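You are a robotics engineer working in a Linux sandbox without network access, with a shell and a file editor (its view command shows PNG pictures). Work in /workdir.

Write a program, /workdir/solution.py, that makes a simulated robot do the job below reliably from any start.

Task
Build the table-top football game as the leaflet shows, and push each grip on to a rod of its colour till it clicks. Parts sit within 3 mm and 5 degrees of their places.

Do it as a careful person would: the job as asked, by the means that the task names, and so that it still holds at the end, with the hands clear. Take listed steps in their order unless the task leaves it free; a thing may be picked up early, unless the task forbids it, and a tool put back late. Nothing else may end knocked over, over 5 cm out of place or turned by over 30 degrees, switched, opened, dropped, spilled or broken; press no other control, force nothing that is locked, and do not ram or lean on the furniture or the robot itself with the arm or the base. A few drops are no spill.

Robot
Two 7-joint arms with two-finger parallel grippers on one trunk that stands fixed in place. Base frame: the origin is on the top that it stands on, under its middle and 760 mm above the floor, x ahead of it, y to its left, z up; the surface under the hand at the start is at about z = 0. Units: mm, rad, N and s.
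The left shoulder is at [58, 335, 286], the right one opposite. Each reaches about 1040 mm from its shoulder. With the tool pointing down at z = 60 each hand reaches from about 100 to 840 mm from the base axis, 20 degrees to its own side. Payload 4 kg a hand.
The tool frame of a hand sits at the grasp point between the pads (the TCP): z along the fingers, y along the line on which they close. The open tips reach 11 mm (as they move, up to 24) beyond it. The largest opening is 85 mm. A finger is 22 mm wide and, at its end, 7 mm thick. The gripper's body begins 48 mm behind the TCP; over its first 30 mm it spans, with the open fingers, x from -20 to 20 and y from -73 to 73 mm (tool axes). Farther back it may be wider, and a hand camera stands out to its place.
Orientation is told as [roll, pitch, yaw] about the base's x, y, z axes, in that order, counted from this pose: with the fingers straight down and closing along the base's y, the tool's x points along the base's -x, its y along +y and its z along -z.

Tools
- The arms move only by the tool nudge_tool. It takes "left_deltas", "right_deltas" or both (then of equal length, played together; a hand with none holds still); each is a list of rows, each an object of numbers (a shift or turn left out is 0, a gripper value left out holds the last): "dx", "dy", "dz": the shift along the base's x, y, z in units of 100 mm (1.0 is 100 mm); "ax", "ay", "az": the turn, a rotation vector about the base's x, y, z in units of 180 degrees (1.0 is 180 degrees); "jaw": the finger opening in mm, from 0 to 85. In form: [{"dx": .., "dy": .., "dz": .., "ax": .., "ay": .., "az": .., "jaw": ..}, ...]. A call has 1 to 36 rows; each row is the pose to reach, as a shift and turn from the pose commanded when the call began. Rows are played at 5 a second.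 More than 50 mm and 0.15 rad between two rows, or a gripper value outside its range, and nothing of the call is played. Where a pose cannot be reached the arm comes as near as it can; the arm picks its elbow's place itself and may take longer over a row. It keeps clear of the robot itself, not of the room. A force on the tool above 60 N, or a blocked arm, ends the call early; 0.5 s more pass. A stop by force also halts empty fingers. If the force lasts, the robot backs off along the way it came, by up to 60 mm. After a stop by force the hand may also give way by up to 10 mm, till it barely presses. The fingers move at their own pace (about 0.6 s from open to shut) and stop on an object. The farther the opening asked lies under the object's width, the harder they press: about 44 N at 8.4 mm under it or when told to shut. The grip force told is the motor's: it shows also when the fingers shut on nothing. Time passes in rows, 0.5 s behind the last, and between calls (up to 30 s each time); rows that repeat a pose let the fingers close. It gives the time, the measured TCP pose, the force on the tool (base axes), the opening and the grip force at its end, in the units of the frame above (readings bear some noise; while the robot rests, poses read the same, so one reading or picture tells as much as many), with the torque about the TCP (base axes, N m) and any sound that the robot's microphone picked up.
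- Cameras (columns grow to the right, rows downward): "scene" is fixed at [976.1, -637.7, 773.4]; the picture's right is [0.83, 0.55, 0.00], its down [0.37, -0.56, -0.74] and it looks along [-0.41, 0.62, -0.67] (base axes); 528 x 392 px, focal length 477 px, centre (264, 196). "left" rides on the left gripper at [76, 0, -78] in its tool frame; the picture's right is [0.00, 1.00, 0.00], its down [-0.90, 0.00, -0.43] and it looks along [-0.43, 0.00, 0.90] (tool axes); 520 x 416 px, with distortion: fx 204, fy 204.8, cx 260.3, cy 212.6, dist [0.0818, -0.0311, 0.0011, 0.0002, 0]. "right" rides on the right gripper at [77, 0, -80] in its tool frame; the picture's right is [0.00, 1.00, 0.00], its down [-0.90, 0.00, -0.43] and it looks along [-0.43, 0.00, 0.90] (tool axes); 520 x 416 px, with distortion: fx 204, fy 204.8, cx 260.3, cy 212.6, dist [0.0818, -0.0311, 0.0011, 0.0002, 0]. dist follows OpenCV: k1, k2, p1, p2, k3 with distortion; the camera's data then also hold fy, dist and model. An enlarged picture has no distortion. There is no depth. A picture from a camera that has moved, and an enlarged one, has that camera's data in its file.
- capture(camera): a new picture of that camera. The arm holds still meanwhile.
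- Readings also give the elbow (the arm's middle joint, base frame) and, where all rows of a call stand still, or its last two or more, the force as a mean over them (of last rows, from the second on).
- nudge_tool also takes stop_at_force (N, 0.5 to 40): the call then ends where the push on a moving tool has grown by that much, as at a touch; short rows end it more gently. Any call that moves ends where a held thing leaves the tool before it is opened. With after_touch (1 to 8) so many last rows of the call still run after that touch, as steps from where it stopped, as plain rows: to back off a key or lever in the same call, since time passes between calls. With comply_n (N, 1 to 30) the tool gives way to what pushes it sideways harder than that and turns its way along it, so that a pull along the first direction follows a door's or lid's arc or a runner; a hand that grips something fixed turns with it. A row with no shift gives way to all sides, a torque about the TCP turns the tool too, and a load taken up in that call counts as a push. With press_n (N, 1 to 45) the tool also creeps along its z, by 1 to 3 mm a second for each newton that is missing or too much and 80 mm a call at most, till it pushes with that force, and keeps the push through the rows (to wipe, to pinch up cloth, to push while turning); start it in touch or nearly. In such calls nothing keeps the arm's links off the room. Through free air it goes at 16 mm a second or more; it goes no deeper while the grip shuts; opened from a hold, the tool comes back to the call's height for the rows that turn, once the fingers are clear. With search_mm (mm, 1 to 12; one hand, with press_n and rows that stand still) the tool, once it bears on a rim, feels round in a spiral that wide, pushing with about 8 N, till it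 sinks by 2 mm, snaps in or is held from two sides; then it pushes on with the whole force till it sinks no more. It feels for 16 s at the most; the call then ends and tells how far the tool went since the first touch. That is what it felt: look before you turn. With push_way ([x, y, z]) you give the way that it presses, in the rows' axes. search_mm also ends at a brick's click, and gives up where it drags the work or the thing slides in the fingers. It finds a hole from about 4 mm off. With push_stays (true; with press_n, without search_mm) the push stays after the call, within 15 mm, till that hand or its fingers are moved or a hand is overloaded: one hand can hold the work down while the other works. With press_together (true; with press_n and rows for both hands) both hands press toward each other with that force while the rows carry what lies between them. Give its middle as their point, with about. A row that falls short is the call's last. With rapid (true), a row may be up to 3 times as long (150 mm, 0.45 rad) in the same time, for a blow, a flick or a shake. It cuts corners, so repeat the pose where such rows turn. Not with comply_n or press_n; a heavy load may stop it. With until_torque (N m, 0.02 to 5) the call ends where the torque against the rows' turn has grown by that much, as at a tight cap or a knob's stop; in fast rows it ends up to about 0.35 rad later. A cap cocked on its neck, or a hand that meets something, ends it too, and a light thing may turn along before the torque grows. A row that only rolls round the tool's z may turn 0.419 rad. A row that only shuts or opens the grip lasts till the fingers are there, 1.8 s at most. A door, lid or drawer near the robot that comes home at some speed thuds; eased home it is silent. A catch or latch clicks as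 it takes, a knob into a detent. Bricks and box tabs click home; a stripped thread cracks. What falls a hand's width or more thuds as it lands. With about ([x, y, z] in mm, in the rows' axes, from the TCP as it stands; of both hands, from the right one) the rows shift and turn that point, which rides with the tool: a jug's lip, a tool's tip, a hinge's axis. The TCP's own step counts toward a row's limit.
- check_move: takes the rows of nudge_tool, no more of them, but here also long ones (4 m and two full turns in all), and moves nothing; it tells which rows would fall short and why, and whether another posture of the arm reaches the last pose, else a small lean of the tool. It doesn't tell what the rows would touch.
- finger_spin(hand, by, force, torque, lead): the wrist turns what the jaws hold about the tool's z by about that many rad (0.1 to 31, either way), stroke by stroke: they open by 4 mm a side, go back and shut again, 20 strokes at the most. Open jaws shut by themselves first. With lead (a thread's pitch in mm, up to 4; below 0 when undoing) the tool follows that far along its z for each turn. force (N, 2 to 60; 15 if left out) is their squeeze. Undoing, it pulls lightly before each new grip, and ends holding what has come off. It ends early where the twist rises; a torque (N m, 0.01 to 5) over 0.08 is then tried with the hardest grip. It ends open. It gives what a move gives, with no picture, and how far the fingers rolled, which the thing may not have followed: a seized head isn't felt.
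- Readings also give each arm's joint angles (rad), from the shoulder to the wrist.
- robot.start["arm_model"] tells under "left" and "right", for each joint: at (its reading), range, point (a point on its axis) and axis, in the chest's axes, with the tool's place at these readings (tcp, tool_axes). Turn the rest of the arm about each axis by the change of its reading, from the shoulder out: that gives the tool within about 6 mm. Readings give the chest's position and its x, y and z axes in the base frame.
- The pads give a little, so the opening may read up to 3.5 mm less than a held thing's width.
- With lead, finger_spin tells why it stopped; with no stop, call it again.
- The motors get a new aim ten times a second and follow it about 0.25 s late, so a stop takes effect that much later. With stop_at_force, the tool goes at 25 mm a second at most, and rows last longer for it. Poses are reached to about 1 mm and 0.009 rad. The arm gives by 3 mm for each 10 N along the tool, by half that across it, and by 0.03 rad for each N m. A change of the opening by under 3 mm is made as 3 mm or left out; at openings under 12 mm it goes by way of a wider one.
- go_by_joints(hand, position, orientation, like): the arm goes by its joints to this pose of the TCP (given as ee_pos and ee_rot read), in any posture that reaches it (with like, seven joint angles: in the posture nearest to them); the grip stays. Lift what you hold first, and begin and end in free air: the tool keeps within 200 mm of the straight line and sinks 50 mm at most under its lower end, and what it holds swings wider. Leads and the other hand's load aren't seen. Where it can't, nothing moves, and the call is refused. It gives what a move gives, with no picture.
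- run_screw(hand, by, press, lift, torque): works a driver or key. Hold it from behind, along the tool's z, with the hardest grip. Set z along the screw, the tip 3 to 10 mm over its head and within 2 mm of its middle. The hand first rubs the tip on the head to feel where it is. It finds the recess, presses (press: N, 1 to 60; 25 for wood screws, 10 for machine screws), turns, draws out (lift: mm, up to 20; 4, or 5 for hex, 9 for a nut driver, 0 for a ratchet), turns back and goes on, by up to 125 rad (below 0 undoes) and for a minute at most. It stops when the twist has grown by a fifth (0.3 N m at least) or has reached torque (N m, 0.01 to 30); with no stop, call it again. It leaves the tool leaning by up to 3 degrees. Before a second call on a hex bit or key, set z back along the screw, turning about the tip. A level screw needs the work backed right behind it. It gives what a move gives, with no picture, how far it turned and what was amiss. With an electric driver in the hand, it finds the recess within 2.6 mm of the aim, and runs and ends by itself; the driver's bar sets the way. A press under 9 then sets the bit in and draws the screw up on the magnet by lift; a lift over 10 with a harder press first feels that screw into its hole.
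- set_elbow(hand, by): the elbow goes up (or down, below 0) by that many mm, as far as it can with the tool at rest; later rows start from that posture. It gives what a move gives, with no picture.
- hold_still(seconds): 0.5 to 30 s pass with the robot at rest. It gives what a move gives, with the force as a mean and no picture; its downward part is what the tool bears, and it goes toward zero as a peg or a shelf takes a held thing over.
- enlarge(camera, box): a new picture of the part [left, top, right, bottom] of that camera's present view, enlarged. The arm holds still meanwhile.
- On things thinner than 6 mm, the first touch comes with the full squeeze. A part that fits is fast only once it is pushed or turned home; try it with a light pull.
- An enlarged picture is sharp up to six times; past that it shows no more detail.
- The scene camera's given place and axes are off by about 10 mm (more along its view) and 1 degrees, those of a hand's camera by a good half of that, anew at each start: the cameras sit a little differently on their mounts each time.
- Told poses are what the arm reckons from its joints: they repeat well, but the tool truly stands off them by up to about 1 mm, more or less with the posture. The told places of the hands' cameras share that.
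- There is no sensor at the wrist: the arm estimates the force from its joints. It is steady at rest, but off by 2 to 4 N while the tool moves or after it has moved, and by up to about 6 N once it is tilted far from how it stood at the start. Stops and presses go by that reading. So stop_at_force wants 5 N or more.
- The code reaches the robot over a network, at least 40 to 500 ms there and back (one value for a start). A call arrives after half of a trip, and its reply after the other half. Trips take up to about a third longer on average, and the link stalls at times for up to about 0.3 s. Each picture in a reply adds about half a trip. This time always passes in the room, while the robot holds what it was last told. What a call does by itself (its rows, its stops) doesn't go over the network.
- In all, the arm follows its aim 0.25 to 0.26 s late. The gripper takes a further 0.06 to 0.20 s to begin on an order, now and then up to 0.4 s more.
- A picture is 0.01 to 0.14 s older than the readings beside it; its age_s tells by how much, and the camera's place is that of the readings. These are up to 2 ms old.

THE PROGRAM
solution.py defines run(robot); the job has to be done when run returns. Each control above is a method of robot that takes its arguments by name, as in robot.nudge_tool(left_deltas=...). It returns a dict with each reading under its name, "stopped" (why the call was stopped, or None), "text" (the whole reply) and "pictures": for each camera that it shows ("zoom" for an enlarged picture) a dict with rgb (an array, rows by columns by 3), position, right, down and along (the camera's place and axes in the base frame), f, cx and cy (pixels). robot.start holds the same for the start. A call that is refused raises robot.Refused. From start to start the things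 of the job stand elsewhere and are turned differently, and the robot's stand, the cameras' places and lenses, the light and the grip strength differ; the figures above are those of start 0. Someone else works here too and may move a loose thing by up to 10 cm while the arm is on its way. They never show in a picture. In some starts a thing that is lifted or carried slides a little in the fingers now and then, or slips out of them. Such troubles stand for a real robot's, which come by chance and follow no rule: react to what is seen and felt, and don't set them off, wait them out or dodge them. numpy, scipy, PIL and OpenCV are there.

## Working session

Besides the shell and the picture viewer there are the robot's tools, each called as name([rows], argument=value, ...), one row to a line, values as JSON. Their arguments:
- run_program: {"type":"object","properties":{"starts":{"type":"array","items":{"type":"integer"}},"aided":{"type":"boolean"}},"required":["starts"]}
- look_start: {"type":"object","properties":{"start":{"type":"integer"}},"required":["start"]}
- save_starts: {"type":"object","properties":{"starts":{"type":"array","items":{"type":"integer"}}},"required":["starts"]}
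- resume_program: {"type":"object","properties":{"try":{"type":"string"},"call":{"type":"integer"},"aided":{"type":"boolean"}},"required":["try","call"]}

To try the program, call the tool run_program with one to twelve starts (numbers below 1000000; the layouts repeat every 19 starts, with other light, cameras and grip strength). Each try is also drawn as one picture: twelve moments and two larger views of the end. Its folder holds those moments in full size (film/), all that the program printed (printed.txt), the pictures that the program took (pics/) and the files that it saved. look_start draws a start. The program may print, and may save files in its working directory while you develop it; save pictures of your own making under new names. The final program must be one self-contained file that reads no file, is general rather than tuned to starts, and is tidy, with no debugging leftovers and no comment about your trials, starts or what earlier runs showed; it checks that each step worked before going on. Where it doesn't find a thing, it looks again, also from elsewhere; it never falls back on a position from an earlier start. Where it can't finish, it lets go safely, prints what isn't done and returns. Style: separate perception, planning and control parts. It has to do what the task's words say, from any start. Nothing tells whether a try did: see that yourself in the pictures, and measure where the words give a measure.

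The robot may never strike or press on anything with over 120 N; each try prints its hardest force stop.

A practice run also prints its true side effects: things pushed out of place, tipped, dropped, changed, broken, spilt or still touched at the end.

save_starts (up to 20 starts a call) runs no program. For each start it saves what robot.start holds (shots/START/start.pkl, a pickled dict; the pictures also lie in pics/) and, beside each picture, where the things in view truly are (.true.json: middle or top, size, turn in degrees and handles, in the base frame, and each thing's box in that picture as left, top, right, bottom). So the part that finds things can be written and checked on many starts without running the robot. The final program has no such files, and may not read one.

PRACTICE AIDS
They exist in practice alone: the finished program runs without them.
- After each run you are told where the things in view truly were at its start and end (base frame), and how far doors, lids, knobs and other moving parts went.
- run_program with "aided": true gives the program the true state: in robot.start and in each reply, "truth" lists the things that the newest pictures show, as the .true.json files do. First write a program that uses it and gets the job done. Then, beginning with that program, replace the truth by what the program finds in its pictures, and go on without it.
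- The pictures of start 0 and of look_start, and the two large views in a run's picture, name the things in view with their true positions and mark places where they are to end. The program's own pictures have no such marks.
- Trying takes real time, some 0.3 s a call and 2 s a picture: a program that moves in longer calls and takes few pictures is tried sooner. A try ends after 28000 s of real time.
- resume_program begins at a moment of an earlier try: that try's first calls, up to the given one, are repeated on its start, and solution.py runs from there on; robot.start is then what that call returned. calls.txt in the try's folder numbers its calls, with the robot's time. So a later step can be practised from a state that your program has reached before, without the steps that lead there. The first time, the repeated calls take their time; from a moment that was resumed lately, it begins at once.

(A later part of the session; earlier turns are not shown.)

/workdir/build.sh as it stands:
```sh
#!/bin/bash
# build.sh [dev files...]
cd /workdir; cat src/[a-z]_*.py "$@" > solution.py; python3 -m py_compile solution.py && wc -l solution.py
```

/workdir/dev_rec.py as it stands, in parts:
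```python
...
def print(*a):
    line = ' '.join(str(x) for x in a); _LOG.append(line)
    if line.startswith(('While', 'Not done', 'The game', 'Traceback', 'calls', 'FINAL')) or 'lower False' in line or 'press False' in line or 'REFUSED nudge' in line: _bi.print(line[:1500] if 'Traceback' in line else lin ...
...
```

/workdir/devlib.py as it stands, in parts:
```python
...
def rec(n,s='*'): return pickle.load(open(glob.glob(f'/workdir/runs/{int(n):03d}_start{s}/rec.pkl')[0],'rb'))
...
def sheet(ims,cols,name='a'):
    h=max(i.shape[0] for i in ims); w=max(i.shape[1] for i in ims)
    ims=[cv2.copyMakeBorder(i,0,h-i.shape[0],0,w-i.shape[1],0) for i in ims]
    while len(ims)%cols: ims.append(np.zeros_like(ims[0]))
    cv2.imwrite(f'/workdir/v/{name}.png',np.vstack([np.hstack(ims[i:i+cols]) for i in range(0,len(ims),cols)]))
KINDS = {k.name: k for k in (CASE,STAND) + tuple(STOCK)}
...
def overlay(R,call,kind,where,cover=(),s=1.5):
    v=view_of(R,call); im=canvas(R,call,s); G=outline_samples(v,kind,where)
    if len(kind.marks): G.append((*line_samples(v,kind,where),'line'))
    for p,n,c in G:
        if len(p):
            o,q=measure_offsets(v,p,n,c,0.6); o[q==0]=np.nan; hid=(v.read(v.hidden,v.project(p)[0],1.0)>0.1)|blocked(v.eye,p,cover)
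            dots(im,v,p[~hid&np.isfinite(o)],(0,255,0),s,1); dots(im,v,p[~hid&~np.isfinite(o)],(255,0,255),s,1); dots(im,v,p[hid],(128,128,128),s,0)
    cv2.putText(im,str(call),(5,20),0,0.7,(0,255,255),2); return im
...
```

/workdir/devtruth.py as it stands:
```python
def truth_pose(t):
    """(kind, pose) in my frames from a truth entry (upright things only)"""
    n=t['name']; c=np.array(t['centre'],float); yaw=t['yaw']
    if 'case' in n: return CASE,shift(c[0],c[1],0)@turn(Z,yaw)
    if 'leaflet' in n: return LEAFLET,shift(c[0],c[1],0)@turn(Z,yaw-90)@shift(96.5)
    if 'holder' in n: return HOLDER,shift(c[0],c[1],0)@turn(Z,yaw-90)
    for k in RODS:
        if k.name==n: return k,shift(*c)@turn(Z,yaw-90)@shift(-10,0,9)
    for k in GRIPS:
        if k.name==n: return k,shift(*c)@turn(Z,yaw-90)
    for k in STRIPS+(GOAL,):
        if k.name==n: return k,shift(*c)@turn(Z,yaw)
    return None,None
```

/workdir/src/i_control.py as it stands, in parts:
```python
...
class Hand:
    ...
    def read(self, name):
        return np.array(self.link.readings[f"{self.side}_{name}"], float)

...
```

```bash
cd /workdir && cp -r src bak/src_h && ./build.sh devtruth.py dev_rec.py && cat dev_rec.py && cat /tmp/s7.py /tmp/s8.py && cat devlib.py
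```

```text
2523 solution.py


# ---- development only: recording ----
import pickle as _pickle, traceback as _tb, sys as _sys, time as _time
np.set_printoptions(precision=2, suppress=True, linewidth=220)
KINDS = {k.name: k for k in (CASE,) + tuple(STOCK)}
import builtins as _bi
_LOG = []; QUIET = ('best_fit', 'attempt', 'refined')
def print(*a):
    line = ' '.join(str(x) for x in a); _LOG.append(line)
    if line.startswith(('While', 'Not done', 'The game', 'Traceback', 'calls', 'FINAL')) or 'lower False' in line or 'press False' in line or 'REFUSED nudge' in line: _bi.print(line[:1500] if 'Traceback' in line else line[:90])
class Recorder:
    def __init__(s, robot):
        s._r = robot; s.start = robot.start; s.Refused = robot.Refused; s.log = []; s.meta = {}; s.fits = []; s.seen = {}; s.note(robot.start)
    def note(s, reply):
        if reply.get('truth'):
            s.newest = reply['truth']
            for t in s.newest: s.seen[t['name'], tuple(t['centre'])] = t
    newest = []
    def __getattr__(s, name):
        def call(**kw):
            try: reply = getattr(s._r, name)(**kw)
            except s.Refused as e:
                s.log.append((name, kw, str(e))); print('   [%d] REFUSED' % len(s.log), name, str(e)[:150]); raise
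            slim = dict(reply)
            if name in ('enlarge', 'capture'):
                slim['pictures'] = {k: {**p, 'rgb': cv2.imencode('.png', np.ascontiguousarray(p['rgb']))[1].tobytes()} for k, p in slim['pictures'].items()}
            else: slim.pop('pictures', None)
            s.log.append((name, kw, slim)); s.note(reply)
            extra = [l for l in reply['text'].split('\n') if l.strip() and not l.startswith(('time', 'left_', 'right_', 'chest', 'truth', 'Pic', 'pic', 'stops so far', 'left joints allow', 'right joints allow'))]
            if reply['stopped'] or (extra and name not in ('enlarge', 'capture', 'set_elbow')): print('   [%d %s]' % (len(s.log), name), reply['stopped'], '|', ' / '.join(extra)[:200])
            return reply
        return call
    def save(s):
        if not hasattr(s._r, 'replaying') or s._r.replaying is not True: _pickle.dump(dict(start=s.start, log=s.log, meta=s.meta, fits=s.fits), open('rec.pkl', 'wb')); open('log.txt', 'w').write('\n'.join(_LOG) + '\n')
def terr(kind, p, truth=None):
    c = [(t, truth_pose(t)[1]) for t in (REC.newest if truth is None else truth) if truth_pose(t)[0] is kind]
    if not c: return '(?)'
    e, t = min(c, key=lambda t: np.linalg.norm(t[1][:3, 3] - p[:3, 3])); d = inverse(t) @ p; a = heading(d[:3, 0])
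    if kind in STRIPS + (HOLDER,): a = (a + 90) % 180 - 90
    return '(%.1f %.1f %.1f|%.1f%s)' % (*d[:3, 3], a, '' if e['tilt'] in (0, 90) else ' tilt %s' % e['tilt'])
def _hooks():
    global fit, solve_mount, take_stock, fit_in_fingers, find_stray, stray_spots
    fit0, look0, mount0, stock0, insist0, take0, lower0, press0 = fit, Hand.look, solve_mount, take_stock, Builder.steps, Builder.take, Builder.lower, Crew.press_home
    fs0, ss0 = find_stray, stray_spots
    fif0 = fit_in_fingers
    def fit_in_fingers(view, kind, start, pads):
        f = fif0(view, kind, start, pads)
        REC.fits.append(dict(call=view.call, who='check_load', kind=kind.name, start=start, pads=pads, leeway=tuple(in_fingers(pads)), cover=[], reaches=(2, 1, 0.6, 0.5), pose=f.pose, support=f.support, seen=f.seen))
        print('  %3d %-12s %-16s s%.2f v%.2f d%s err%s' % (view.call, 'check_load', kind.name, f.support, f.seen, (to_vector(inverse(start) @ f.pose) * [1, 1, 1, 57.3, 57.3, 57.3]).round(1), terr(kind, f.pose)))
        return f
    def fit(views, kind, start, leeway, cover=(), reaches=(5, 3, 1.5, 0.8, 0.6)):
        view = views[0]; f = fit0(views, kind, start, leeway, cover, reaches); fr = _sys._getframe(1)
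        while fr.f_code.co_name.startswith('<'): fr = fr.f_back
        who = fr.f_code.co_name
        if who not in QUIET:
            REC.fits.append(dict(call=getattr(view, 'call', 0), calls=[getattr(v, 'call', 0) for v in views], who=who, kind=kind.name, start=start, leeway=tuple(leeway), cover=[tuple(b) for b in cover], reaches=reaches, pose=f.pose, support=f.support, seen=f.seen))
            if who != 'calibrate' or f.support < 0.9: print('  %3d %-12s %-16s s%.2f v%.2f d%s err%s' % (getattr(view, 'call', 0), who, kind.name, f.support, f.seen, (to_vector(inverse(start) @ f.pose) * [1, 1, 1, 57.3, 57.3, 57.3]).round(1), terr(kind, f.pose)))
        return f
    def look(h, *a, **k):
        v = look0(h, *a, **k); v.call = len(REC.log); fr = _sys._getframe(1)
        REC.meta[v.call] = dict(tag=fr.f_code.co_name, side=h.side, opening=h.opening(), correction=h.correction); return v
    def solve_mount(v, f):
        r = mount0(v, f); print('  mount', to_vector(r[0]) * [1, 1, 1, 1e3, 1e3, 1e3], 'miss %.1f' % r[2], terr(CASE, r[1])); return r
    def take_stock(views, known, least):
        L = stock0(views, known, least); T = [t for v in views for t in REC.log[v.call - 1][2].get('truth', [])]
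        REC.meta['stock', len(REC.log)] = dict(calls=[v.call for v in views], known=[(t.kind.name, t.pose) for t in known], based=[t.base is not None for t in known], least=least)
        print('  stock', ' '.join(t.kind.name.replace(' ', '')[:7] + terr(t.kind, t.pose, T) for t in L)); return L
    def insist(b):
        def wrap(name, step):
            def go():
                n = len(REC.log); _LOG.append('== %s call %d t %.0f' % (name, n, b.crew.link.readings['time'])); step()
                if len(REC.log) == n: _LOG.pop()
            return name, go
        return [wrap(*s) for s in insist0(b)]
    def find_stray(views, kind, known, expected):
        spot = expected[:3, 3]; t0 = _time.process_time(); f = fs0(views, kind, known, expected); T = [t for v in views for t in REC.log[v.call - 1][2].get('truth', [])]
        REC.meta['stray', len(REC.log)] = dict(calls=[v.call for v in views], known=[(t.kind.name, t.pose) for t in known], kind=kind.name, spot=spot, expected=expected, pose=f and f.pose)
        print('   [%d] stray' % len(REC.log), kind.name, 'views', len(views), f and 's%.2f at %s up %s' % (f.support, f.pose[:3, 3].round(), f.pose[2, :3]), 'true', sorted({(*t['centre'], t['tilt']) for t in T if t['name'] == kind.name}, key=lambda c: np.linalg.norm(c[:3] - spot))[:1], '%.0fs' % (_time.process_time() - t0)); return f
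    def stray_spots(views, kind, known, area):
        S = ss0(views, kind, known, area); REC.meta['spots', len(REC.log), kind.name] = dict(calls=[v.call for v in views], known=[(t.kind.name, t.pose) for t in known], kind=kind.name, area=area)
        print('  %d spots' % len(REC.log), kind.name, [s.round() for s in S]); return S
    def take(b, choose):
        h, c = take0(b, choose); print('  took', h.side, 'cost %.1f lean %.0f open +%.0f width %.1f' % (c.cost, np.degrees(np.arccos(min(1, -h.tool[2, 2]))), c.grasp.opening - c.grasp.width, h.read('width')), 'to', c.goal[:3, 3].round()); return h, c
    def lower(b, h, goal, *a):
        aim = goal @ inverse(h.load.held); r = lower0(b, h, goal, *a); print('  lower', r, (h.sensed() - aim)[:3, 3], h.read('ft_force')); return r
    def press(c, p, h, way, limit):
        n = len(REC.log); r = press0(c, p, h, way, limit)
        print('  press', r, ' '.join('%.0f' % (-np.dot(x[2][p.side + '_ft_force'], way)) for x in REC.log[n:])); return r
    Hand.look, Builder.steps, Builder.take, Builder.lower, Crew.press_home = look, insist, take, lower, press
_hooks(); _run0 = run
def run(robot):
    global REC
    REC = Recorder(robot); t0 = _time.process_time()
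    try: _run0(REC)
    except Exception: print(_tb.format_exc()[-1500:])
    print('calls', len(REC.log), 'cpu %.0f' % (_time.process_time() - t0))
    REC.save()
exec(open('devlib.py').read())
def explain(B,thing,grasps):
    P,C=B.planner,B.chooser
    for side in SIDES:
        (tools,),(postures,),(costs,)=C.stations_at(side,thing.kind,[thing.pose],grasps); out=[]
        for i in np.flatnonzero(np.isfinite(costs)):
            g=grasps[i]; r=P.room_at(side,tools[i],postures[i],round(g.width+6),[thing]); out.append((r,i))
        out.sort(reverse=True); print(side,'reachable',len(out),'holds',len(list(C.holds(side,thing,grasps))))
        for r,i in out[:3]:
            who={}
            for t in B.table.besides(thing):
                with B.table.supposing([t]): who[t.kind.name]=round(P.room_at(side,tools[i],postures[i],round(grasps[i].width+6),[thing]),1)
            print('   ',round(r,1),grasps[i].width,tools[i][0][:3,2].round(2),sorted(who.items(),key=lambda e:e[1])[:2])
if __name__=='__main__':
  for a,kind in (('30:44:205',RED_DEFENCE),('30:44:1025',RED_GRIP)):
    B=state(a); t=B.table.loose(kind)[0]; print(a,t.pose[:3,3],t.pose[:3,0],t.is_astray(),B.planner.is_covered(t)); explain(B,t,ALL_ROUND[kind])
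  for a,kind in (('30:39:576',RAIL),('30:39:973',RED_BAR)):
    B=state(a); P=B.planner
    for t in B.table.loose(kind):
        print(a,t.pose[:3,3],t.pose[:3,0],P.is_covered(t),P.clearance(t,np.linspace(0*Z,100*Z,40)))
        if P.is_covered(t):
            for side in SIDES:
                for g,q in sorted(B.chooser.holds(side,t,ALL_ROUND[kind] if t.is_astray() else GRASPS[kind]),key=lambda h:h[0].cost)[:3]:
                    t0=time.time(); w=P.way_up(side,t.pose@g.tool,q[0],t,g.width); print('  ',side,round(g.cost,1),w and (len(w),(w[-1]-t.pose@g.tool)[:3,3]),round(time.time()-t0,1))
exec(open('/tmp/s7.py').read().replace("__name__=='__main__'","0"))
for n,s,k in ((30,44,205),(30,44,1025)):
    B,t=stray_state(n,s,k); print(k,t.pose[:3,3],t.pose[:3,0],t.is_astray(),B.planner.is_covered(t)); explain(B,t,ALL_ROUND[t.kind])
for n,s,k in ((30,39,576),(30,39,973)):
    B,t=stray_state(n,s,k); P=B.planner
    print(k,t.pose[:3,3],t.pose[:3,0],P.is_covered(t),P.clearance(t,np.linspace(0*Z,100*Z,40)))
    for side in SIDES:
        for g,q in sorted(B.chooser.holds(side,t,ALL_ROUND[t.kind]),key=lambda h:h[0].cost)[:3]:
            t0=time.time(); w=P.way_up(side,t.pose@g.tool,q[0],t,g.width); print('  ',side,round(g.cost,1),w and (len(w),(w[-1]-t.pose@g.tool)[:3,3]),round(time.time()-t0,1))
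R=rec(30,44); sheet([canvas(R,c) for c in strays(R)[1025][4]['calls']],3)
import glob,pickle,time,json,sys
for f in sorted(glob.glob('/workdir/src/[a-z]_*.py')): exec(compile(open(f).read(),f,'exec'))
exec(open('/workdir/devtruth.py').read())
np.set_printoptions(precision=2,suppress=True,linewidth=220)
def rec(n,s='*'): return pickle.load(open(glob.glob(f'/workdir/runs/{int(n):03d}_start{s}/rec.pkl')[0],'rb'))
def unpack(p): return {**p,'rgb':cv2.imdecode(np.frombuffer(p['rgb'],np.uint8),1)}
def pic(R,k): return unpack(next(iter(R['log'][k-1][2]['pictures'].values())))
def gains_of(R,side):
    if ('g',side) not in R: R['g',side]=np.median([View(pic(R,k)).gains for k,m in R['meta'].items() if isinstance(k,int) and m['tag']=='calibrate' and m['side']==side],0)
    return R['g',side]
def view_of(R,k,corr=None):
    m=R['meta'].get(k,{}); c=corr if corr is not None else m.get('correction'); v=View(pic(R,k),np.eye(4) if c is None else c,gains_of(R,m['side']) if 'side' in m and m.get('tag')!='calibrate' else None)
    if 'side' in m: v.tool=v.told@inverse(CAMERA_MOUNT); v.hidden=v.cover([b.corners() for b in hand_boxes(v.tool,m['opening'])],0.5)
    return v
def canvas(R,k,s=1): return cv2.resize(pic(R,k)['rgb'][:,:,::-1],None,fx=s,fy=s,interpolation=cv2.INTER_CUBIC)
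def dots(im,v,pts,col,s=1,r=0):
    for p in v.project(pts)[0]:
        if np.abs(p).max()<5000: cv2.circle(im,tuple(int(round(x)) for x in (p+0.5)*s-0.5),r,col,-1)
def sheet(ims,cols,name='a'):
    h=max(i.shape[0] for i in ims); w=max(i.shape[1] for i in ims)
    ims=[cv2.copyMakeBorder(i,0,h-i.shape[0],0,w-i.shape[1],0) for i in ims]
    while len(ims)%cols: ims.append(np.zeros_like(ims[0]))
    cv2.imwrite(f'/workdir/v/{name}.png',np.vstack([np.hstack(ims[i:i+cols]) for i in range(0,len(ims),cols)]))
KINDS = {k.name: k for k in (CASE,STAND) + tuple(STOCK)}
def terr(kind, p, truth):
    c = [(t, truth_pose(t)[1]) for t in truth if truth_pose(t)[0] is kind]
    if not c: return '(?)'
    e, t = min(c, key=lambda t: np.linalg.norm(t[1][:3, 3] - p[:3, 3])); d = inverse(t) @ p; a = heading(d[:3, 0])
    if kind in STRIPS + (HOLDER,): a = (a + 90) % 180 - 90
    return '(%.1f %.1f %.1f|%.1f%s)' % (*d[:3, 3], a, '' if e['tilt'] in (0, 90) else ' tilt %s' % e['tilt'])
def stocks(R):
    for k,m in R['meta'].items():
        if isinstance(k,tuple) and k[0]=='stock':
            yield k[1],[view_of(R,c) for c in m['calls']],[Thing(KINDS[n],p,base=(None if n in ('leaflet','rod holder') or 'wanted' not in m and not b else 1)) for (n,p),b in zip(m['known'],m.get('based',[1]*99))],m.get('least',0.45),[t for c in m['calls'] for t in R['log'][c-1][2].get('truth',[])]
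def refit(R,f,**k):
    a=dict(views=[view_of(R,c) for c in f.get('calls',[f['call']])],kind=KINDS[f['kind']],start=f['start'],leeway=Leeway(*f['leeway']),cover=[Box(*b) for b in f['cover']],reaches=f['reaches']); a.update(k); return fit(**a)
def overlay(R,call,kind,where,cover=(),s=1.5):
    v=view_of(R,call); im=canvas(R,call,s); G=outline_samples(v,kind,where)
    if len(kind.marks): G.append((*line_samples(v,kind,where),'line'))
    for p,n,c in G:
        if len(p):
            o,q=measure_offsets(v,p,n,c,0.6); o[q==0]=np.nan; hid=(v.read(v.hidden,v.project(p)[0],1.0)>0.1)|blocked(v.eye,p,cover)
            dots(im,v,p[~hid&np.isfinite(o)],(0,255,0),s,1); dots(im,v,p[~hid&~np.isfinite(o)],(255,0,255),s,1); dots(im,v,p[hid],(128,128,128),s,0)
    cv2.putText(im,str(call),(5,20),0,0.7,(0,255,255),2); return im
def state(a):
    """a Builder (present code) in the state that replay.py saved"""
    import os,subprocess,types
    f='v/state_%s.pkl'%a.replace(':','_')
    if not os.path.exists(f): subprocess.run([sys.executable,'replay.py',a])
    S=pickle.load(open(f,'rb')); B=Builder(types.SimpleNamespace(start=S['start'])); T=B.table; B.crew.link.readings={**B.crew.link.readings,**S['readings']}
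    T.things=[Thing(KINDS[n],p) for n,p,_ in S['things']]; T.outline=S['outline']; T.case=next((t for t in T.things if t.kind is CASE),None)
    for t,(_,_,b) in zip(T.things,S['things']): t.base=None if b is None else T.things[b]
    for s,h in S['hands'].items():
        H=B.crew.hands[s]; H.tool,H.correction=h['tool'],h['correction']; H.load=h['load'] and Load(T.things[h['load'][0]],*h['load'][1:])
    return B
def why_route(P,side,start,goal,opening,load=None,other=None):
    g0=P.gaps
    def gaps(side,tools,postures,opening,ignore=(),load=None,other=None):
        r=g0(side,tools,postures,opening,ignore,load,other); print('  room',r.round().astype(int)[:60], 'other', P.gaps_to_other(side,np.asarray(tools),postures,other).min() if other else '', 'zmax',np.asarray(tools)[:,2,3].max().round()); return r
    P.gaps=gaps; r=P.route(side,start,goal,opening,load,other); del P.gaps; print('route',r is not None)
def strays(R):
    return {k[1]:([view_of(R,c) for c in m['calls']],KINDS[m['kind']],[Thing(KINDS[n],p) for n,p in m['known']],m['spot'],m) for k,m in R['meta'].items() if isinstance(k,tuple) and k[0]=='stray'}

def stray_state(n,s,k,base=None):
    """a Builder whose table is as it was at a stray search, with the stray in it"""
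    import types
    R=rec(n,s); V,kind,known,spot,m=strays(R)[k]; B=Builder(types.SimpleNamespace(start=R['start'])); T=B.table
    T.things=[t for t in known if t.kind is not STAND]; T.case=T.things[0]
    for t in T.things:
        if t.kind in PARTS and is_seated(t.kind,inverse(T.case.pose)@t.pose): t.base=T.case
    T.outline=cv2.convexHull(np.vstack([Thing(*truth_pose(t)).points() for c in range(1,60) if not isinstance(R['log'][c][2],str) for t in R['log'][c][2].get('truth',[]) if truth_pose(t)[0]]+[t.points() for t in B.planner.stands])[:,:2].astype(np.float32))
    t=Thing(kind,face_up(kind,m['pose'])); T.things.append(t); return B,t
```

run_program(starts=[58,59,60,62], aided=true)

```text
start 58: the program ran to its end; ended at 908 s after 471 calls; force stops 0; side effects: none; picture: runs/031_start58/film.png
truly, at the start (base frame, mm): football game case middle [475.0, 25.0, 41.0], turned 90.0 degrees; red defence rod middle [468.0, -305.0, 34.0], turned 91.0 degrees; blue attack rod middle [446.0, -215.0, 34.0], turned -89.0 degrees; red attack rod middle [468.0, -350.0, 34.0], turned 91.0 degrees; blue defence rod middle [447.0, -260.0, 34.0], turned -89.0 degrees; goal middle [369.0, 361.0, 21.0], turned 93.0 degrees; side rail middle [459.0, 253.0, 6.0], turned -177.0 degrees; red end bar middle [634.0, 91.0, 6.0], turned -107.0 degrees; goal middle [259.0, 367.0, 21.0], turned 66.0 degrees; side rail middle [508.0, 304.0, 6.0], turned -177.0 degrees; blue end bar middle [567.0, 366.0, 6.0], turned -168.0 degrees; red grip middle [644.0, -64.0, 8.0], turned 98.0 degrees; blue grip middle [344.0, -80.0, 8.0], turned -77.0 degrees; red grip middle [647.0, -198.0, 8.0], turned 117.0 degrees; blue grip middle [338.0, -119.0, 8.0],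 turned -87.0 degrees; rod holder middle [457.0, -282.0, 23.0], turned 91.0 degrees
truly, at the end (base frame, mm): football game case middle [475.0, 25.0, 41.0], turned 90.0 degrees; red defence rod middle [486.0, -65.0, 40.0], turned 90.0 degrees; blue attack rod middle [464.0, -5.0, 40.0], turned -91.0 degrees; red attack rod middle [486.0, 55.0, 40.0], turned 89.0 degrees; blue defence rod middle [465.0, 115.0, 40.0], turned -90.0 degrees; goal middle [475.0, -128.0, 33.0], turned -91.0 degrees; side rail middle [395.0, 25.0, 60.0], turned 90.0 degrees; red end bar middle [475.0, -118.0, 72.0], turned 180.0 degrees; goal middle [475.0, 178.0, 33.0], turned 90.0 degrees; side rail middle [555.0, 25.0, 60.0], turned 90.0 degrees; blue end bar middle [475.0, 168.0, 72.0], turned 180.0 degrees; red grip middle [603.0, -65.0, 49.0], turned 90.0 degrees; blue grip middle [348.0, 116.0, 49.0], turned -90.0 degrees; red grip middle [603.0, 54.0, 49.0], turned 89.0 degrees; blue grip middle [347.0, -4.0, 49.0], turned -91.0 degrees
  lower False [ 0.37 -0.45 40.14] [-0.2  0.1 -0.9]
The game is built.
calls 471 cpu 123

start 59: the program ran to its end; ended at 1120 s after 551 calls; force stops 0; side effects: none; picture: runs/031_start59/film.png
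truly, at the start (base frame, mm): football game case middle [525.0, 25.0, 41.0], turned 90.0 degrees; red defence rod middle [440.0, -345.0, 34.0], turned 96.0 degrees; blue attack rod middle [410.0, -258.0, 34.0], turned -84.0 degrees; red attack rod middle [444.0, -390.0, 34.0], turned 96.0 degrees; blue defence rod middle [415.0, -303.0, 34.0], turned -84.0 degrees; goal middle [336.0, 386.0, 21.0], turned 77.0 degrees; side rail middle [552.0, 237.0, 6.0], turned -177.0 degrees; red end bar middle [608.0, 367.0, 6.0], turned -174.0 degrees; goal middle [450.0, 413.0, 21.0], turned 105.0 degrees; side rail middle [407.0, 312.0, 6.0], turned -177.0 degrees; blue end bar middle [604.0, 439.0, 6.0], turned 174.0 degrees; red grip middle [704.0, -89.0, 8.0], turned 89.0 degrees; blue grip middle [373.0, -160.0, 8.0], turned -91.0 degrees; red grip middle [679.0, -161.0, 8.0], turned 103.0 degrees; blue grip middle [401.0, -61.0, 8.0], turned -122.0 degrees; rod holder middle [427.0, -324.0, 23.0], turned 96.0 degrees
truly, at the end (base frame, mm): football game case middle [525.0, 26.0, 41.0], turned 90.0 degrees; red defence rod middle [535.0, -64.0, 40.0], turned 90.0 degrees; blue attack rod middle [515.0, -4.0, 40.0], turned -90.0 degrees; red attack rod middle [536.0, 56.0, 40.0], turned 90.0 degrees; blue defence rod middle [514.0, 116.0, 40.0], turned -90.0 degrees; goal middle [525.0, 179.0, 33.0], turned 90.0 degrees; side rail middle [605.0, 26.0, 60.0], turned 90.0 degrees; red end bar middle [525.0, -117.0, 72.0], turned 180.0 degrees; goal middle [526.0, -127.0, 33.0], turned -90.0 degrees; side rail middle [445.0, 26.0, 60.0], turned 90.0 degrees; blue end bar middle [525.0, 169.0, 72.0], turned -180.0 degrees; red grip middle [652.0, -63.0, 49.0],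 turned 90.0 degrees; blue grip middle [398.0, -4.0, 49.0], turned -90.0 degrees; red grip middle [653.0, 56.0, 49.0], turned 90.0 degrees; blue grip middle [397.0, 116.0, 49.0], turned -90.0 degrees
While fitting the side rail: the side rail does not sit in its place.
The game is built.
calls 551 cpu 139

start 60: the program ran to its end; ended at 1000 s after 457 calls; force stops 0; side effects: none; picture: runs/031_start60/film.png
truly, at the start (base frame, mm): football game case middle [475.0, -25.0, 41.0], turned 90.0 degrees; red defence rod middle [504.0, -353.0, 34.0], turned 96.0 degrees; blue attack rod middle [475.0, -266.0, 34.0], turned -84.0 degrees; red attack rod middle [508.0, -398.0, 34.0], turned 96.0 degrees; blue defence rod middle [479.0, -310.0, 34.0], turned -84.0 degrees; goal middle [348.0, 327.0, 21.0], turned 87.0 degrees; side rail middle [503.0, 186.0, 6.0], turned -178.0 degrees; red end bar middle [547.0, 320.0, 6.0], turned 176.0 degrees; goal middle [338.0, 405.0, 21.0], turned 86.0 degrees; side rail middle [389.0, 270.0, 6.0], turned -178.0 degrees; blue end bar middle [565.0, 399.0, 6.0], turned -174.0 degrees; red grip middle [596.0, -77.0, 8.0], turned 60.0 degrees; blue grip middle [324.0, -133.0, 8.0], turned -69.0 degrees; red grip middle [645.0, -239.0, 8.0], turned 54.0 degrees; blue grip middle [327.0, -170.0, 8.0], turned -90.0 degrees; rod holder middle [492.0, -332.0, 23.0], turned 96.0 degrees
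truly, at the end (base frame, mm): football game case middle [475.0, -24.0, 41.0], turned 90.0 degrees; red defence rod middle [486.0, -115.0, 40.0], turned 90.0 degrees; blue attack rod middle [465.0, -54.0, 40.0], turned -90.0 degrees; red attack rod middle [486.0, 5.0, 40.0], turned 90.0 degrees; blue defence rod middle [465.0, 66.0, 40.0], turned -90.0 degrees; goal middle [475.0, 128.0, 33.0], turned 90.0 degrees; side rail middle [395.0, -24.0, 60.0], turned 90.0 degrees; red end bar middle [476.0, -167.0, 72.0], turned -180.0 degrees; goal middle [475.0, -177.0, 33.0], turned -90.0 degrees; side rail middle [555.0, -24.0, 60.0], turned 90.0 degrees; blue end bar middle [475.0, 119.0, 72.0], turned -180.0 degrees; red grip middle [603.0, 5.0, 49.0], turned 90.0 degrees; blue grip middle [348.0, 66.0, 49.0], turned -90.0 degrees; red grip middle [603.0, -114.0, 49.0], turned 90.0 degrees; blue grip middle [348.0, -55.0, 49.0], turned -90.0 degrees
The game is built.
calls 457 cpu 119

start 62: the program ran to its end; ended at 1098 s after 489 calls; force stops 0; side effects: none; picture: runs/031_start62/film.png
truly, at the start (base frame, mm): football game case middle [524.0, 11.0, 41.0], turned 178.0 degrees; red defence rod middle [489.0, -331.0, 34.0], turned 74.0 degrees; blue attack rod middle [494.0, -239.0, 34.0], turned -106.0 degrees; red attack rod middle [476.0, -375.0, 34.0], turned 74.0 degrees; blue defence rod middle [482.0, -283.0, 34.0], turned -106.0 degrees; goal middle [454.0, 360.0, 21.0], turned 111.0 degrees; side rail middle [549.0, 220.0, 6.0], turned -164.0 degrees; red end bar middle [617.0, 359.0, 6.0], turned 173.0 degrees; goal middle [320.0, 397.0, 21.0], turned 87.0 degrees; side rail middle [525.0, 305.0, 6.0], turned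 -179.0 degrees; blue end bar middle [606.0, 421.0, 6.0], turned 174.0 degrees; red grip middle [635.0, -121.0, 8.0], turned 109.0 degrees; blue grip middle [409.0, -158.0, 8.0], turned -102.0 degrees; red grip middle [672.0, -200.0, 8.0], turned 125.0 degrees; blue grip middle [429.0, -106.0, 8.0], turned -87.0 degrees; football game leaflet middle [227.0, 35.0, 133.0], turned 91.0 degrees
truly, at the end (base frame, mm): football game case middle [524.0, 12.0, 41.0], turned 178.0 degrees; red defence rod middle [614.0, 19.0, 40.0], turned 178.0 degrees; blue attack rod middle [553.0, 0.0, 40.0], turned -2.0 degrees; red attack rod middle [494.0, 23.0, 40.0], turned 178.0 degrees; blue defence rod middle [433.0, 5.0, 40.0], turned -2.0 degrees; goal middle [676.0, 6.0, 33.0], turned -2.0 degrees; side rail middle [527.0, 91.0, 60.0], turned 178.0 degrees; red end bar middle [667.0, 6.0, 72.0], turned 88.0 degrees; goal middle [370.0, 17.0, 33.0], turned 178.0 degrees; side rail middle [520.0, -68.0, 60.0], turned 178.0 degrees; blue end bar middle [381.0, 17.0, 72.0], turned 88.0 degrees; red grip middle [619.0, 136.0, 49.0], turned 178.0 degrees; blue grip middle [428.0, -112.0, 49.0], turned -2.0 degrees; red grip middle [498.0, 140.0, 49.0], turned 178.0 degrees; blue grip middle [548.0, -116.0, 49.0], turned -2.0 degrees
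The game is built.
calls 489 cpu 140
```

```bash
cd /workdir && grep -n -B14 -A22 "does not sit" runs/031_start59/log.txt | cut -c1-170; echo ------; grep -n -B10 -A12 "lower False" runs/031_start58/log.txt | cut -c1-170
```

```text
82-  199 sits         side rail        s0.85 v0.86 d[ 0.5 -0.3 -0.4  0.   0.  -0.1] err(0.4 0.9 -0.7|0.1)
83-== fitting the side rail call 199 t 415
84-  202 best_from    side rail        s0.78 v1.00 d[-0.3  0.1 -0.1  0.   0.   0.1] err(1.4 -1.9 -0.1|0.1)
85-  202 best_from    side rail        s0.78 v1.00 d[-0.3  0.1 -0.1  0.   0.   0.1] err(1.4 -1.9 -0.1|0.1)
86-  took left cost 0.2 lean 0 open +14 width 16.1 to [444.  25.  60.]
87-  207 check_case   case             s0.98 v0.68 d[ 0.8  0.1  0.1 -0.1 -0.  -0. ] err(1.5 0.8 0.0|0.1)
88-  209 check_load   side rail        s0.52 v0.57 d[-5.4  0.2 -0.3 -0.1 -0.2  0.2] err(-57.4 1.3 -0.3|-0.3)
89-  212 check_load   side rail        s0.54 v0.57 d[-0.8  0.1  0.2 -0.   0.2 -0. ] err(-56.2 0.4 -3.7|0.3 tilt 2)
90-  lower True [ 0.08 -0.24  1.49] [-0.5  1.4  3.9]
91-  217 sits         side rail        s0.42 v0.90 d[ 2.3 -0.   0.1 -0.  -0.  -0. ] err(-58.0 -0.2 -17.7|0.1 tilt 7)
92-  219 check_case   case             s0.98 v0.68 d[-0.3 -0.   0.1 -0.   0.  -0. ] err(1.3 0.8 0.1|0.1)
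93-  220 sits         side rail        s0.37 v0.84 d[-0.8 -0.1  0.  -0.   0.   0. ] err(-55.1 -0.2 -17.8|0.1 tilt 7)
94-  227 check_case   case             s0.97 v0.64 d[-1.9  0.4  0.   0.1 -0.  -0.1] err(-0.6 1.2 0.1|0.0)
95-  228 sits         side rail        s0.34 v0.77 d[-2.1  2.1  0.2 -0.   0.  -1.5] err(-55.6 -2.1 -17.5|-1.5 tilt 7)
96:While fitting the side rail: the side rail does not sit in its place.
97-  236 refind_case  case             s0.98 v0.86 d[0.7 0.9 0.2 0.  0.1 0.1] err(-0.3 1.9 0.2|0.1)
98-  stock leaflet(-0.5 3.0 0.0|0.0) rodhold(-2.2 -0.0 -0.2|-0.2) redendb(1.3 -1.4 -0.2|0.5) blueend(1.7 -1.2 -0.2|0.2) redgrip(-2.4 -0.5 -0.2|-0.1) redgrip(-2.6 -0.1 -0.
99-  stock 
100-  276 spots side rail [array([442.,  93.,  73.]), array([ 531., -134.,   18.]), array([128., 501.,  51.])]
101-   [294] stray side rail views 6 s0.74 at [443.  83.  78.] up [0.12 0.04 0.99] true [(444.0, 82.0, 78.0, 7)] 9s
102-== gathering fallen parts call 294 t 620
103-  296 best_from    side rail        s0.83 v0.82 d[-0.4 -0.2  0.2 -0.   0.  -0. ] err(0.9 0.5 -0.1|0.3 tilt 7)
104-  296 best_from    side rail        s0.83 v0.82 d[-0.4 -0.2  0.2 -0.   0.  -0. ] err(0.9 0.5 -0.1|0.3 tilt 7)
105-  took left cost 0.2 lean 7 open +14 width 16.1 to [700. 125.   6.]
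106-  301 check_load   side rail        s0.58 v0.43 d[ 0.  -0.5 -0.8  0.  -0.1  0.1] err(-0.4 0.2 -0.9|0.3)
107-  lower True [ 0.25 -0.12 -0.61] [-1.7  1.6  1.5]
108-== fitting the side rail call 306 t 657
109-  308 best_from    side rail        s0.63 v1.00 d[ 1.   0.9 -0.1 -0.  -0.   0.1] err(1.0 1.9 -0.1|0.2)
110-  308 best_from    side rail        s0.65 v1.00 d[ 0.9  0.8 -0.2 -0.  -0.   0.1] err(0.9 1.8 -0.2|0.2)
111-  took left cost 0.1 lean 0 open +14 width 16.1 to [443.  25.  60.]
112-  313 check_case   case             s0.97 v0.72 d[ 1.8 -0.8 -0.3 -0.  -0.   0.1] err(1.5 1.1 -0.1|0.1)
113-  315 check_load   side rail        s0.59 v0.60 d[-0.2  0.  -1.6 -0.  -0.4  0.3] err(0.8 0.9 -2.3|0.5)
114-  318 check_load   side rail        s0.73 v0.59 d[-0.2  0.3  2.  -0.   0.3 -0.1] err(1.2 1.3 -0.7|-0.1 tilt 1)
115-  lower True [ 0.24  0.25 -0.72] [-0.1  1.2  1.1]
116-  323 sits         side rail        s0.72 v0.86 d[ 0.8  0.1 -0.  -0.  -0.  -0.2] err(2.2 1.2 -0.1|-0.0)
117-== fitting the blue end bar call 323 t 694
118-  325 best_from    blue end bar     s0.94 v1.00 d[-0.5  0.3  0.1  0.  -0.   0. ] err(1.2 -1.0 -0.1|0.3)
------
110-  187 check_rod    red attack rod   s0.09 v0.92 d[-2.7  1.5 -0.4  0.1 -0.  -0. ] err(3.7 0.4 -1.2|-0.1)
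111-  189 check_rod    blue defence rod s0.68 v0.77 d[-0.8 -0.2  0.1 -0.7  0.   0. ] err(-0.2 -0.7 0.3|-0.1)
112-  191 check_rod    blue attack rod  s0.74 v0.89 d[-0.3  0.6 -0.1 -0.4 -0.  -0.2] err(-0.3 0.0 0.4|-0.3)
113-== fitting the side rail call 192 t 381
114-  194 best_from    side rail        s0.75 v1.00 d[ 0.2 -0.2 -0.2 -0.  -0.  -0. ] err(-0.7 -0.5 -0.4|0.3)
115-  194 best_from    side rail        s0.75 v1.00 d[ 0.2 -0.2 -0.2 -0.  -0.  -0. ] err(-0.7 -0.5 -0.4|0.3)
116-  took left cost 0.2 lean 0 open +14 width 16.0 to [554.  25.  60.]
117-  199 check_case   case             s0.98 v0.74 d[-0.5 -0.5  0.   0.1 -0.   0. ] err(-0.0 0.1 0.5|-0.0)
118-  201 check_load   side rail        s0.74 v0.70 d[ 0.4 -0.  -2.3  0.  -1.5  0. ] err(-0.4 0.5 1.9|-0.2 tilt 4)
119-  204 check_load   side rail        s0.78 v0.74 d[-0.2  0.1 -2.3 -0.  -2.1 -0. ] err(0.0 -0.0 -0.2|-0.1 tilt 2)
120:  lower False [ 0.37 -0.45 40.14] [-0.2  0.1 -0.9]
121-  207 check_case   case             s0.97 v0.73 d[ 0.1 -0.1 -0.   0.   0.  -0. ] err(0.1 0.0 0.4|-0.1)
122-  209 check_load   side rail        s0.74 v0.73 d[ 0.3  0.  -0.8  0.   0.3  0. ] err(-0.4 0.2 -1.2|-0.2)
123-  212 check_load   side rail        s0.80 v0.74 d[-0.1  0.1 -0.1  0.  -0.1 -0.1] err(-0.7 -0.1 -1.0|0.1)
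124-  lower True [ 0.15 -0.62 -0.86] [-0.1  0.   1.1]
125-  217 sits         side rail        s0.77 v0.86 d[ 0.4 -0.1 -0.3 -0.  -0.  -0.1] err(-0.3 0.0 0.0|-0.2)
126-== fitting the side rail call 217 t 430
127-  220 best_from    side rail        s0.68 v1.00 d[ 0.3  0.8 -0.   0.   0.  -0. ] err(-0.7 -0.3 -0.0|-0.1)
128-  220 best_from    side rail        s0.68 v1.00 d[ 0.3  0.8 -0.   0.   0.  -0. ] err(-0.7 -0.3 -0.0|-0.1)
129-  took left cost 0.2 lean 0 open +14 width 16.0 to [395.  25.  61.]
130-  225 check_case   case             s0.98 v0.73 d[-0.2  0.3 -0.3 -0.1 -0.  -0. ] err(-0.1 0.4 0.1|-0.1)
131-  227 check_load   side rail        s0.74 v0.65 d[ 0.5 -0.1 -0.3 -0.  -0.1  0. ] err(-0.2 0.5 -0.5|-0.0)
132-  230 check_load   side rail        s0.85 v0.67 d[ 0.3  0.  -0.9  0.   0.   0. ] err(-0.1 0.2 -1.0|-0.0)
```

```bash
cd /workdir && export OMP_NUM_THREADS=1 && cat > /tmp/a1.py <<'E'
exec(open('devlib.py').read())
R=rec(31,59)
for k in range(200,218):
    n,kw,r=R['log'][k-1]
    T=[(t['centre'],t['turn'] if 'turn' in t else None,t['tilt']) for t in r.get('truth',[]) if t['name']=='side rail']
    print(k,n,r.get('time'),r.get('left_ee_pos'),r.get('left_width'),r.get('left_ft_force'),T)
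F=[f for f in R['fits'] if f['call'] in (202,209,212)]
sheet([overlay(R,f['call'],KINDS[f['kind']],f['pose']) for f in F[1:]],2)
E
python3 /tmp/a1.py
```

```text
200 go_by_joints 419.3 [588.3, 145.4, 152.7] 85.2 [-1.1, 1.5, -0.5] [([605.0, 25.0, 60.0], None, 0), ([407.0, 312.0, 6.0], None, 0)]
201 go_by_joints 421.8 [466.5, 316.3, 121.0] 85.2 [0.2, 0.7, -2.1] [([605.0, 25.0, 60.0], None, 0), ([407.0, 312.0, 6.0], None, 0)]
202 enlarge None None None None [([605.0, 25.0, 60.0], None, 0), ([407.0, 312.0, 6.0], None, 0)]
203 nudge_tool 426.9 [466.5, 315.8, 25.6] 30.1 [-2.5, 1.8, -1.2] [([605.0, 25.0, 60.0], None, 0), ([343.0, 303.0, 6.0], None, 0)]
204 nudge_tool 428.1 [466.6, 316.0, 25.7] 16.1 [-2.4, 1.7, -1.2] [([605.0, 25.0, 60.0], None, 0), ([343.0, 308.0, 6.0], None, 0)]
205 nudge_tool 430.0 [466.8, 316.6, 71.1] 16.1 [-1.2, 0.1, -2.0] [([605.0, 25.0, 60.0], None, 0), ([343.0, 309.0, 51.0], None, 0)]
206 nudge_tool 434.6 [405.6, 43.6, 215.2] 16.1 [-1.6, 2.1, -1.8] [([605.0, 25.0, 60.0], None, 0), ([405.0, 167.0, 195.0], None, 0)]
207 enlarge None None None None [([605.0, 25.0, 60.0], None, 0), ([405.0, 167.0, 195.0], None, 0)]
208 nudge_tool 437.1 [445.1, -34.9, 124.7] 16.1 [0.2, 3.1, -1.1] [([605.0, 25.0, 60.0], None, 0), ([444.0, 89.0, 105.0], None, 0)]
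209 enlarge None None None None [([605.0, 25.0, 60.0], None, 0), ([444.0, 89.0, 105.0], None, 0)]
210 nudge_tool 439.2 [445.2, -39.7, 115.8] 16.1 [-1.0, 1.5, 0.6] [([605.0, 25.0, 60.0], None, 0), ([444.0, 84.0, 96.0], None, 0)]
211 nudge_tool 440.7 [444.8, -40.3, 101.6] 16.1 [-0.3, 0.1, 1.2] [([605.0, 25.0, 60.0], None, 0), ([444.0, 83.0, 86.0], None, 2)]
212 enlarge None None None None [([605.0, 25.0, 60.0], None, 0), ([444.0, 83.0, 86.0], None, 2)]
213 nudge_tool 443.6 [445.1, -40.1, 81.5] 16.1 [-0.5, 1.4, 3.9] [([605.0, 25.0, 60.0], None, 0), ([444.0, 82.0, 78.0], None, 7)]
214 nudge_tool 445.1 [444.9, -40.2, 81.3] 23.9 [0.0, 2.0, -1.0] [([605.0, 25.0, 60.0], None, 0), ([444.0, 82.0, 78.0], None, 7)]
215 nudge_tool 447.2 [445.1, -40.4, 174.6] 23.9 [-0.6, 1.7, -2.5] [([605.0, 25.0, 60.0], None, 0), ([444.0, 82.0, 78.0], None, 7)]
216 nudge_tool 448.6 [445.1, -40.4, 174.1] 85.2 [-0.7, 1.8, -2.5] [([605.0, 25.0, 60.0], None, 0), ([444.0, 82.0, 78.0], None, 7)]
217 enlarge None None None None [([605.0, 25.0, 60.0], None, 0), ([444.0, 82.0, 78.0], None, 7)]
```

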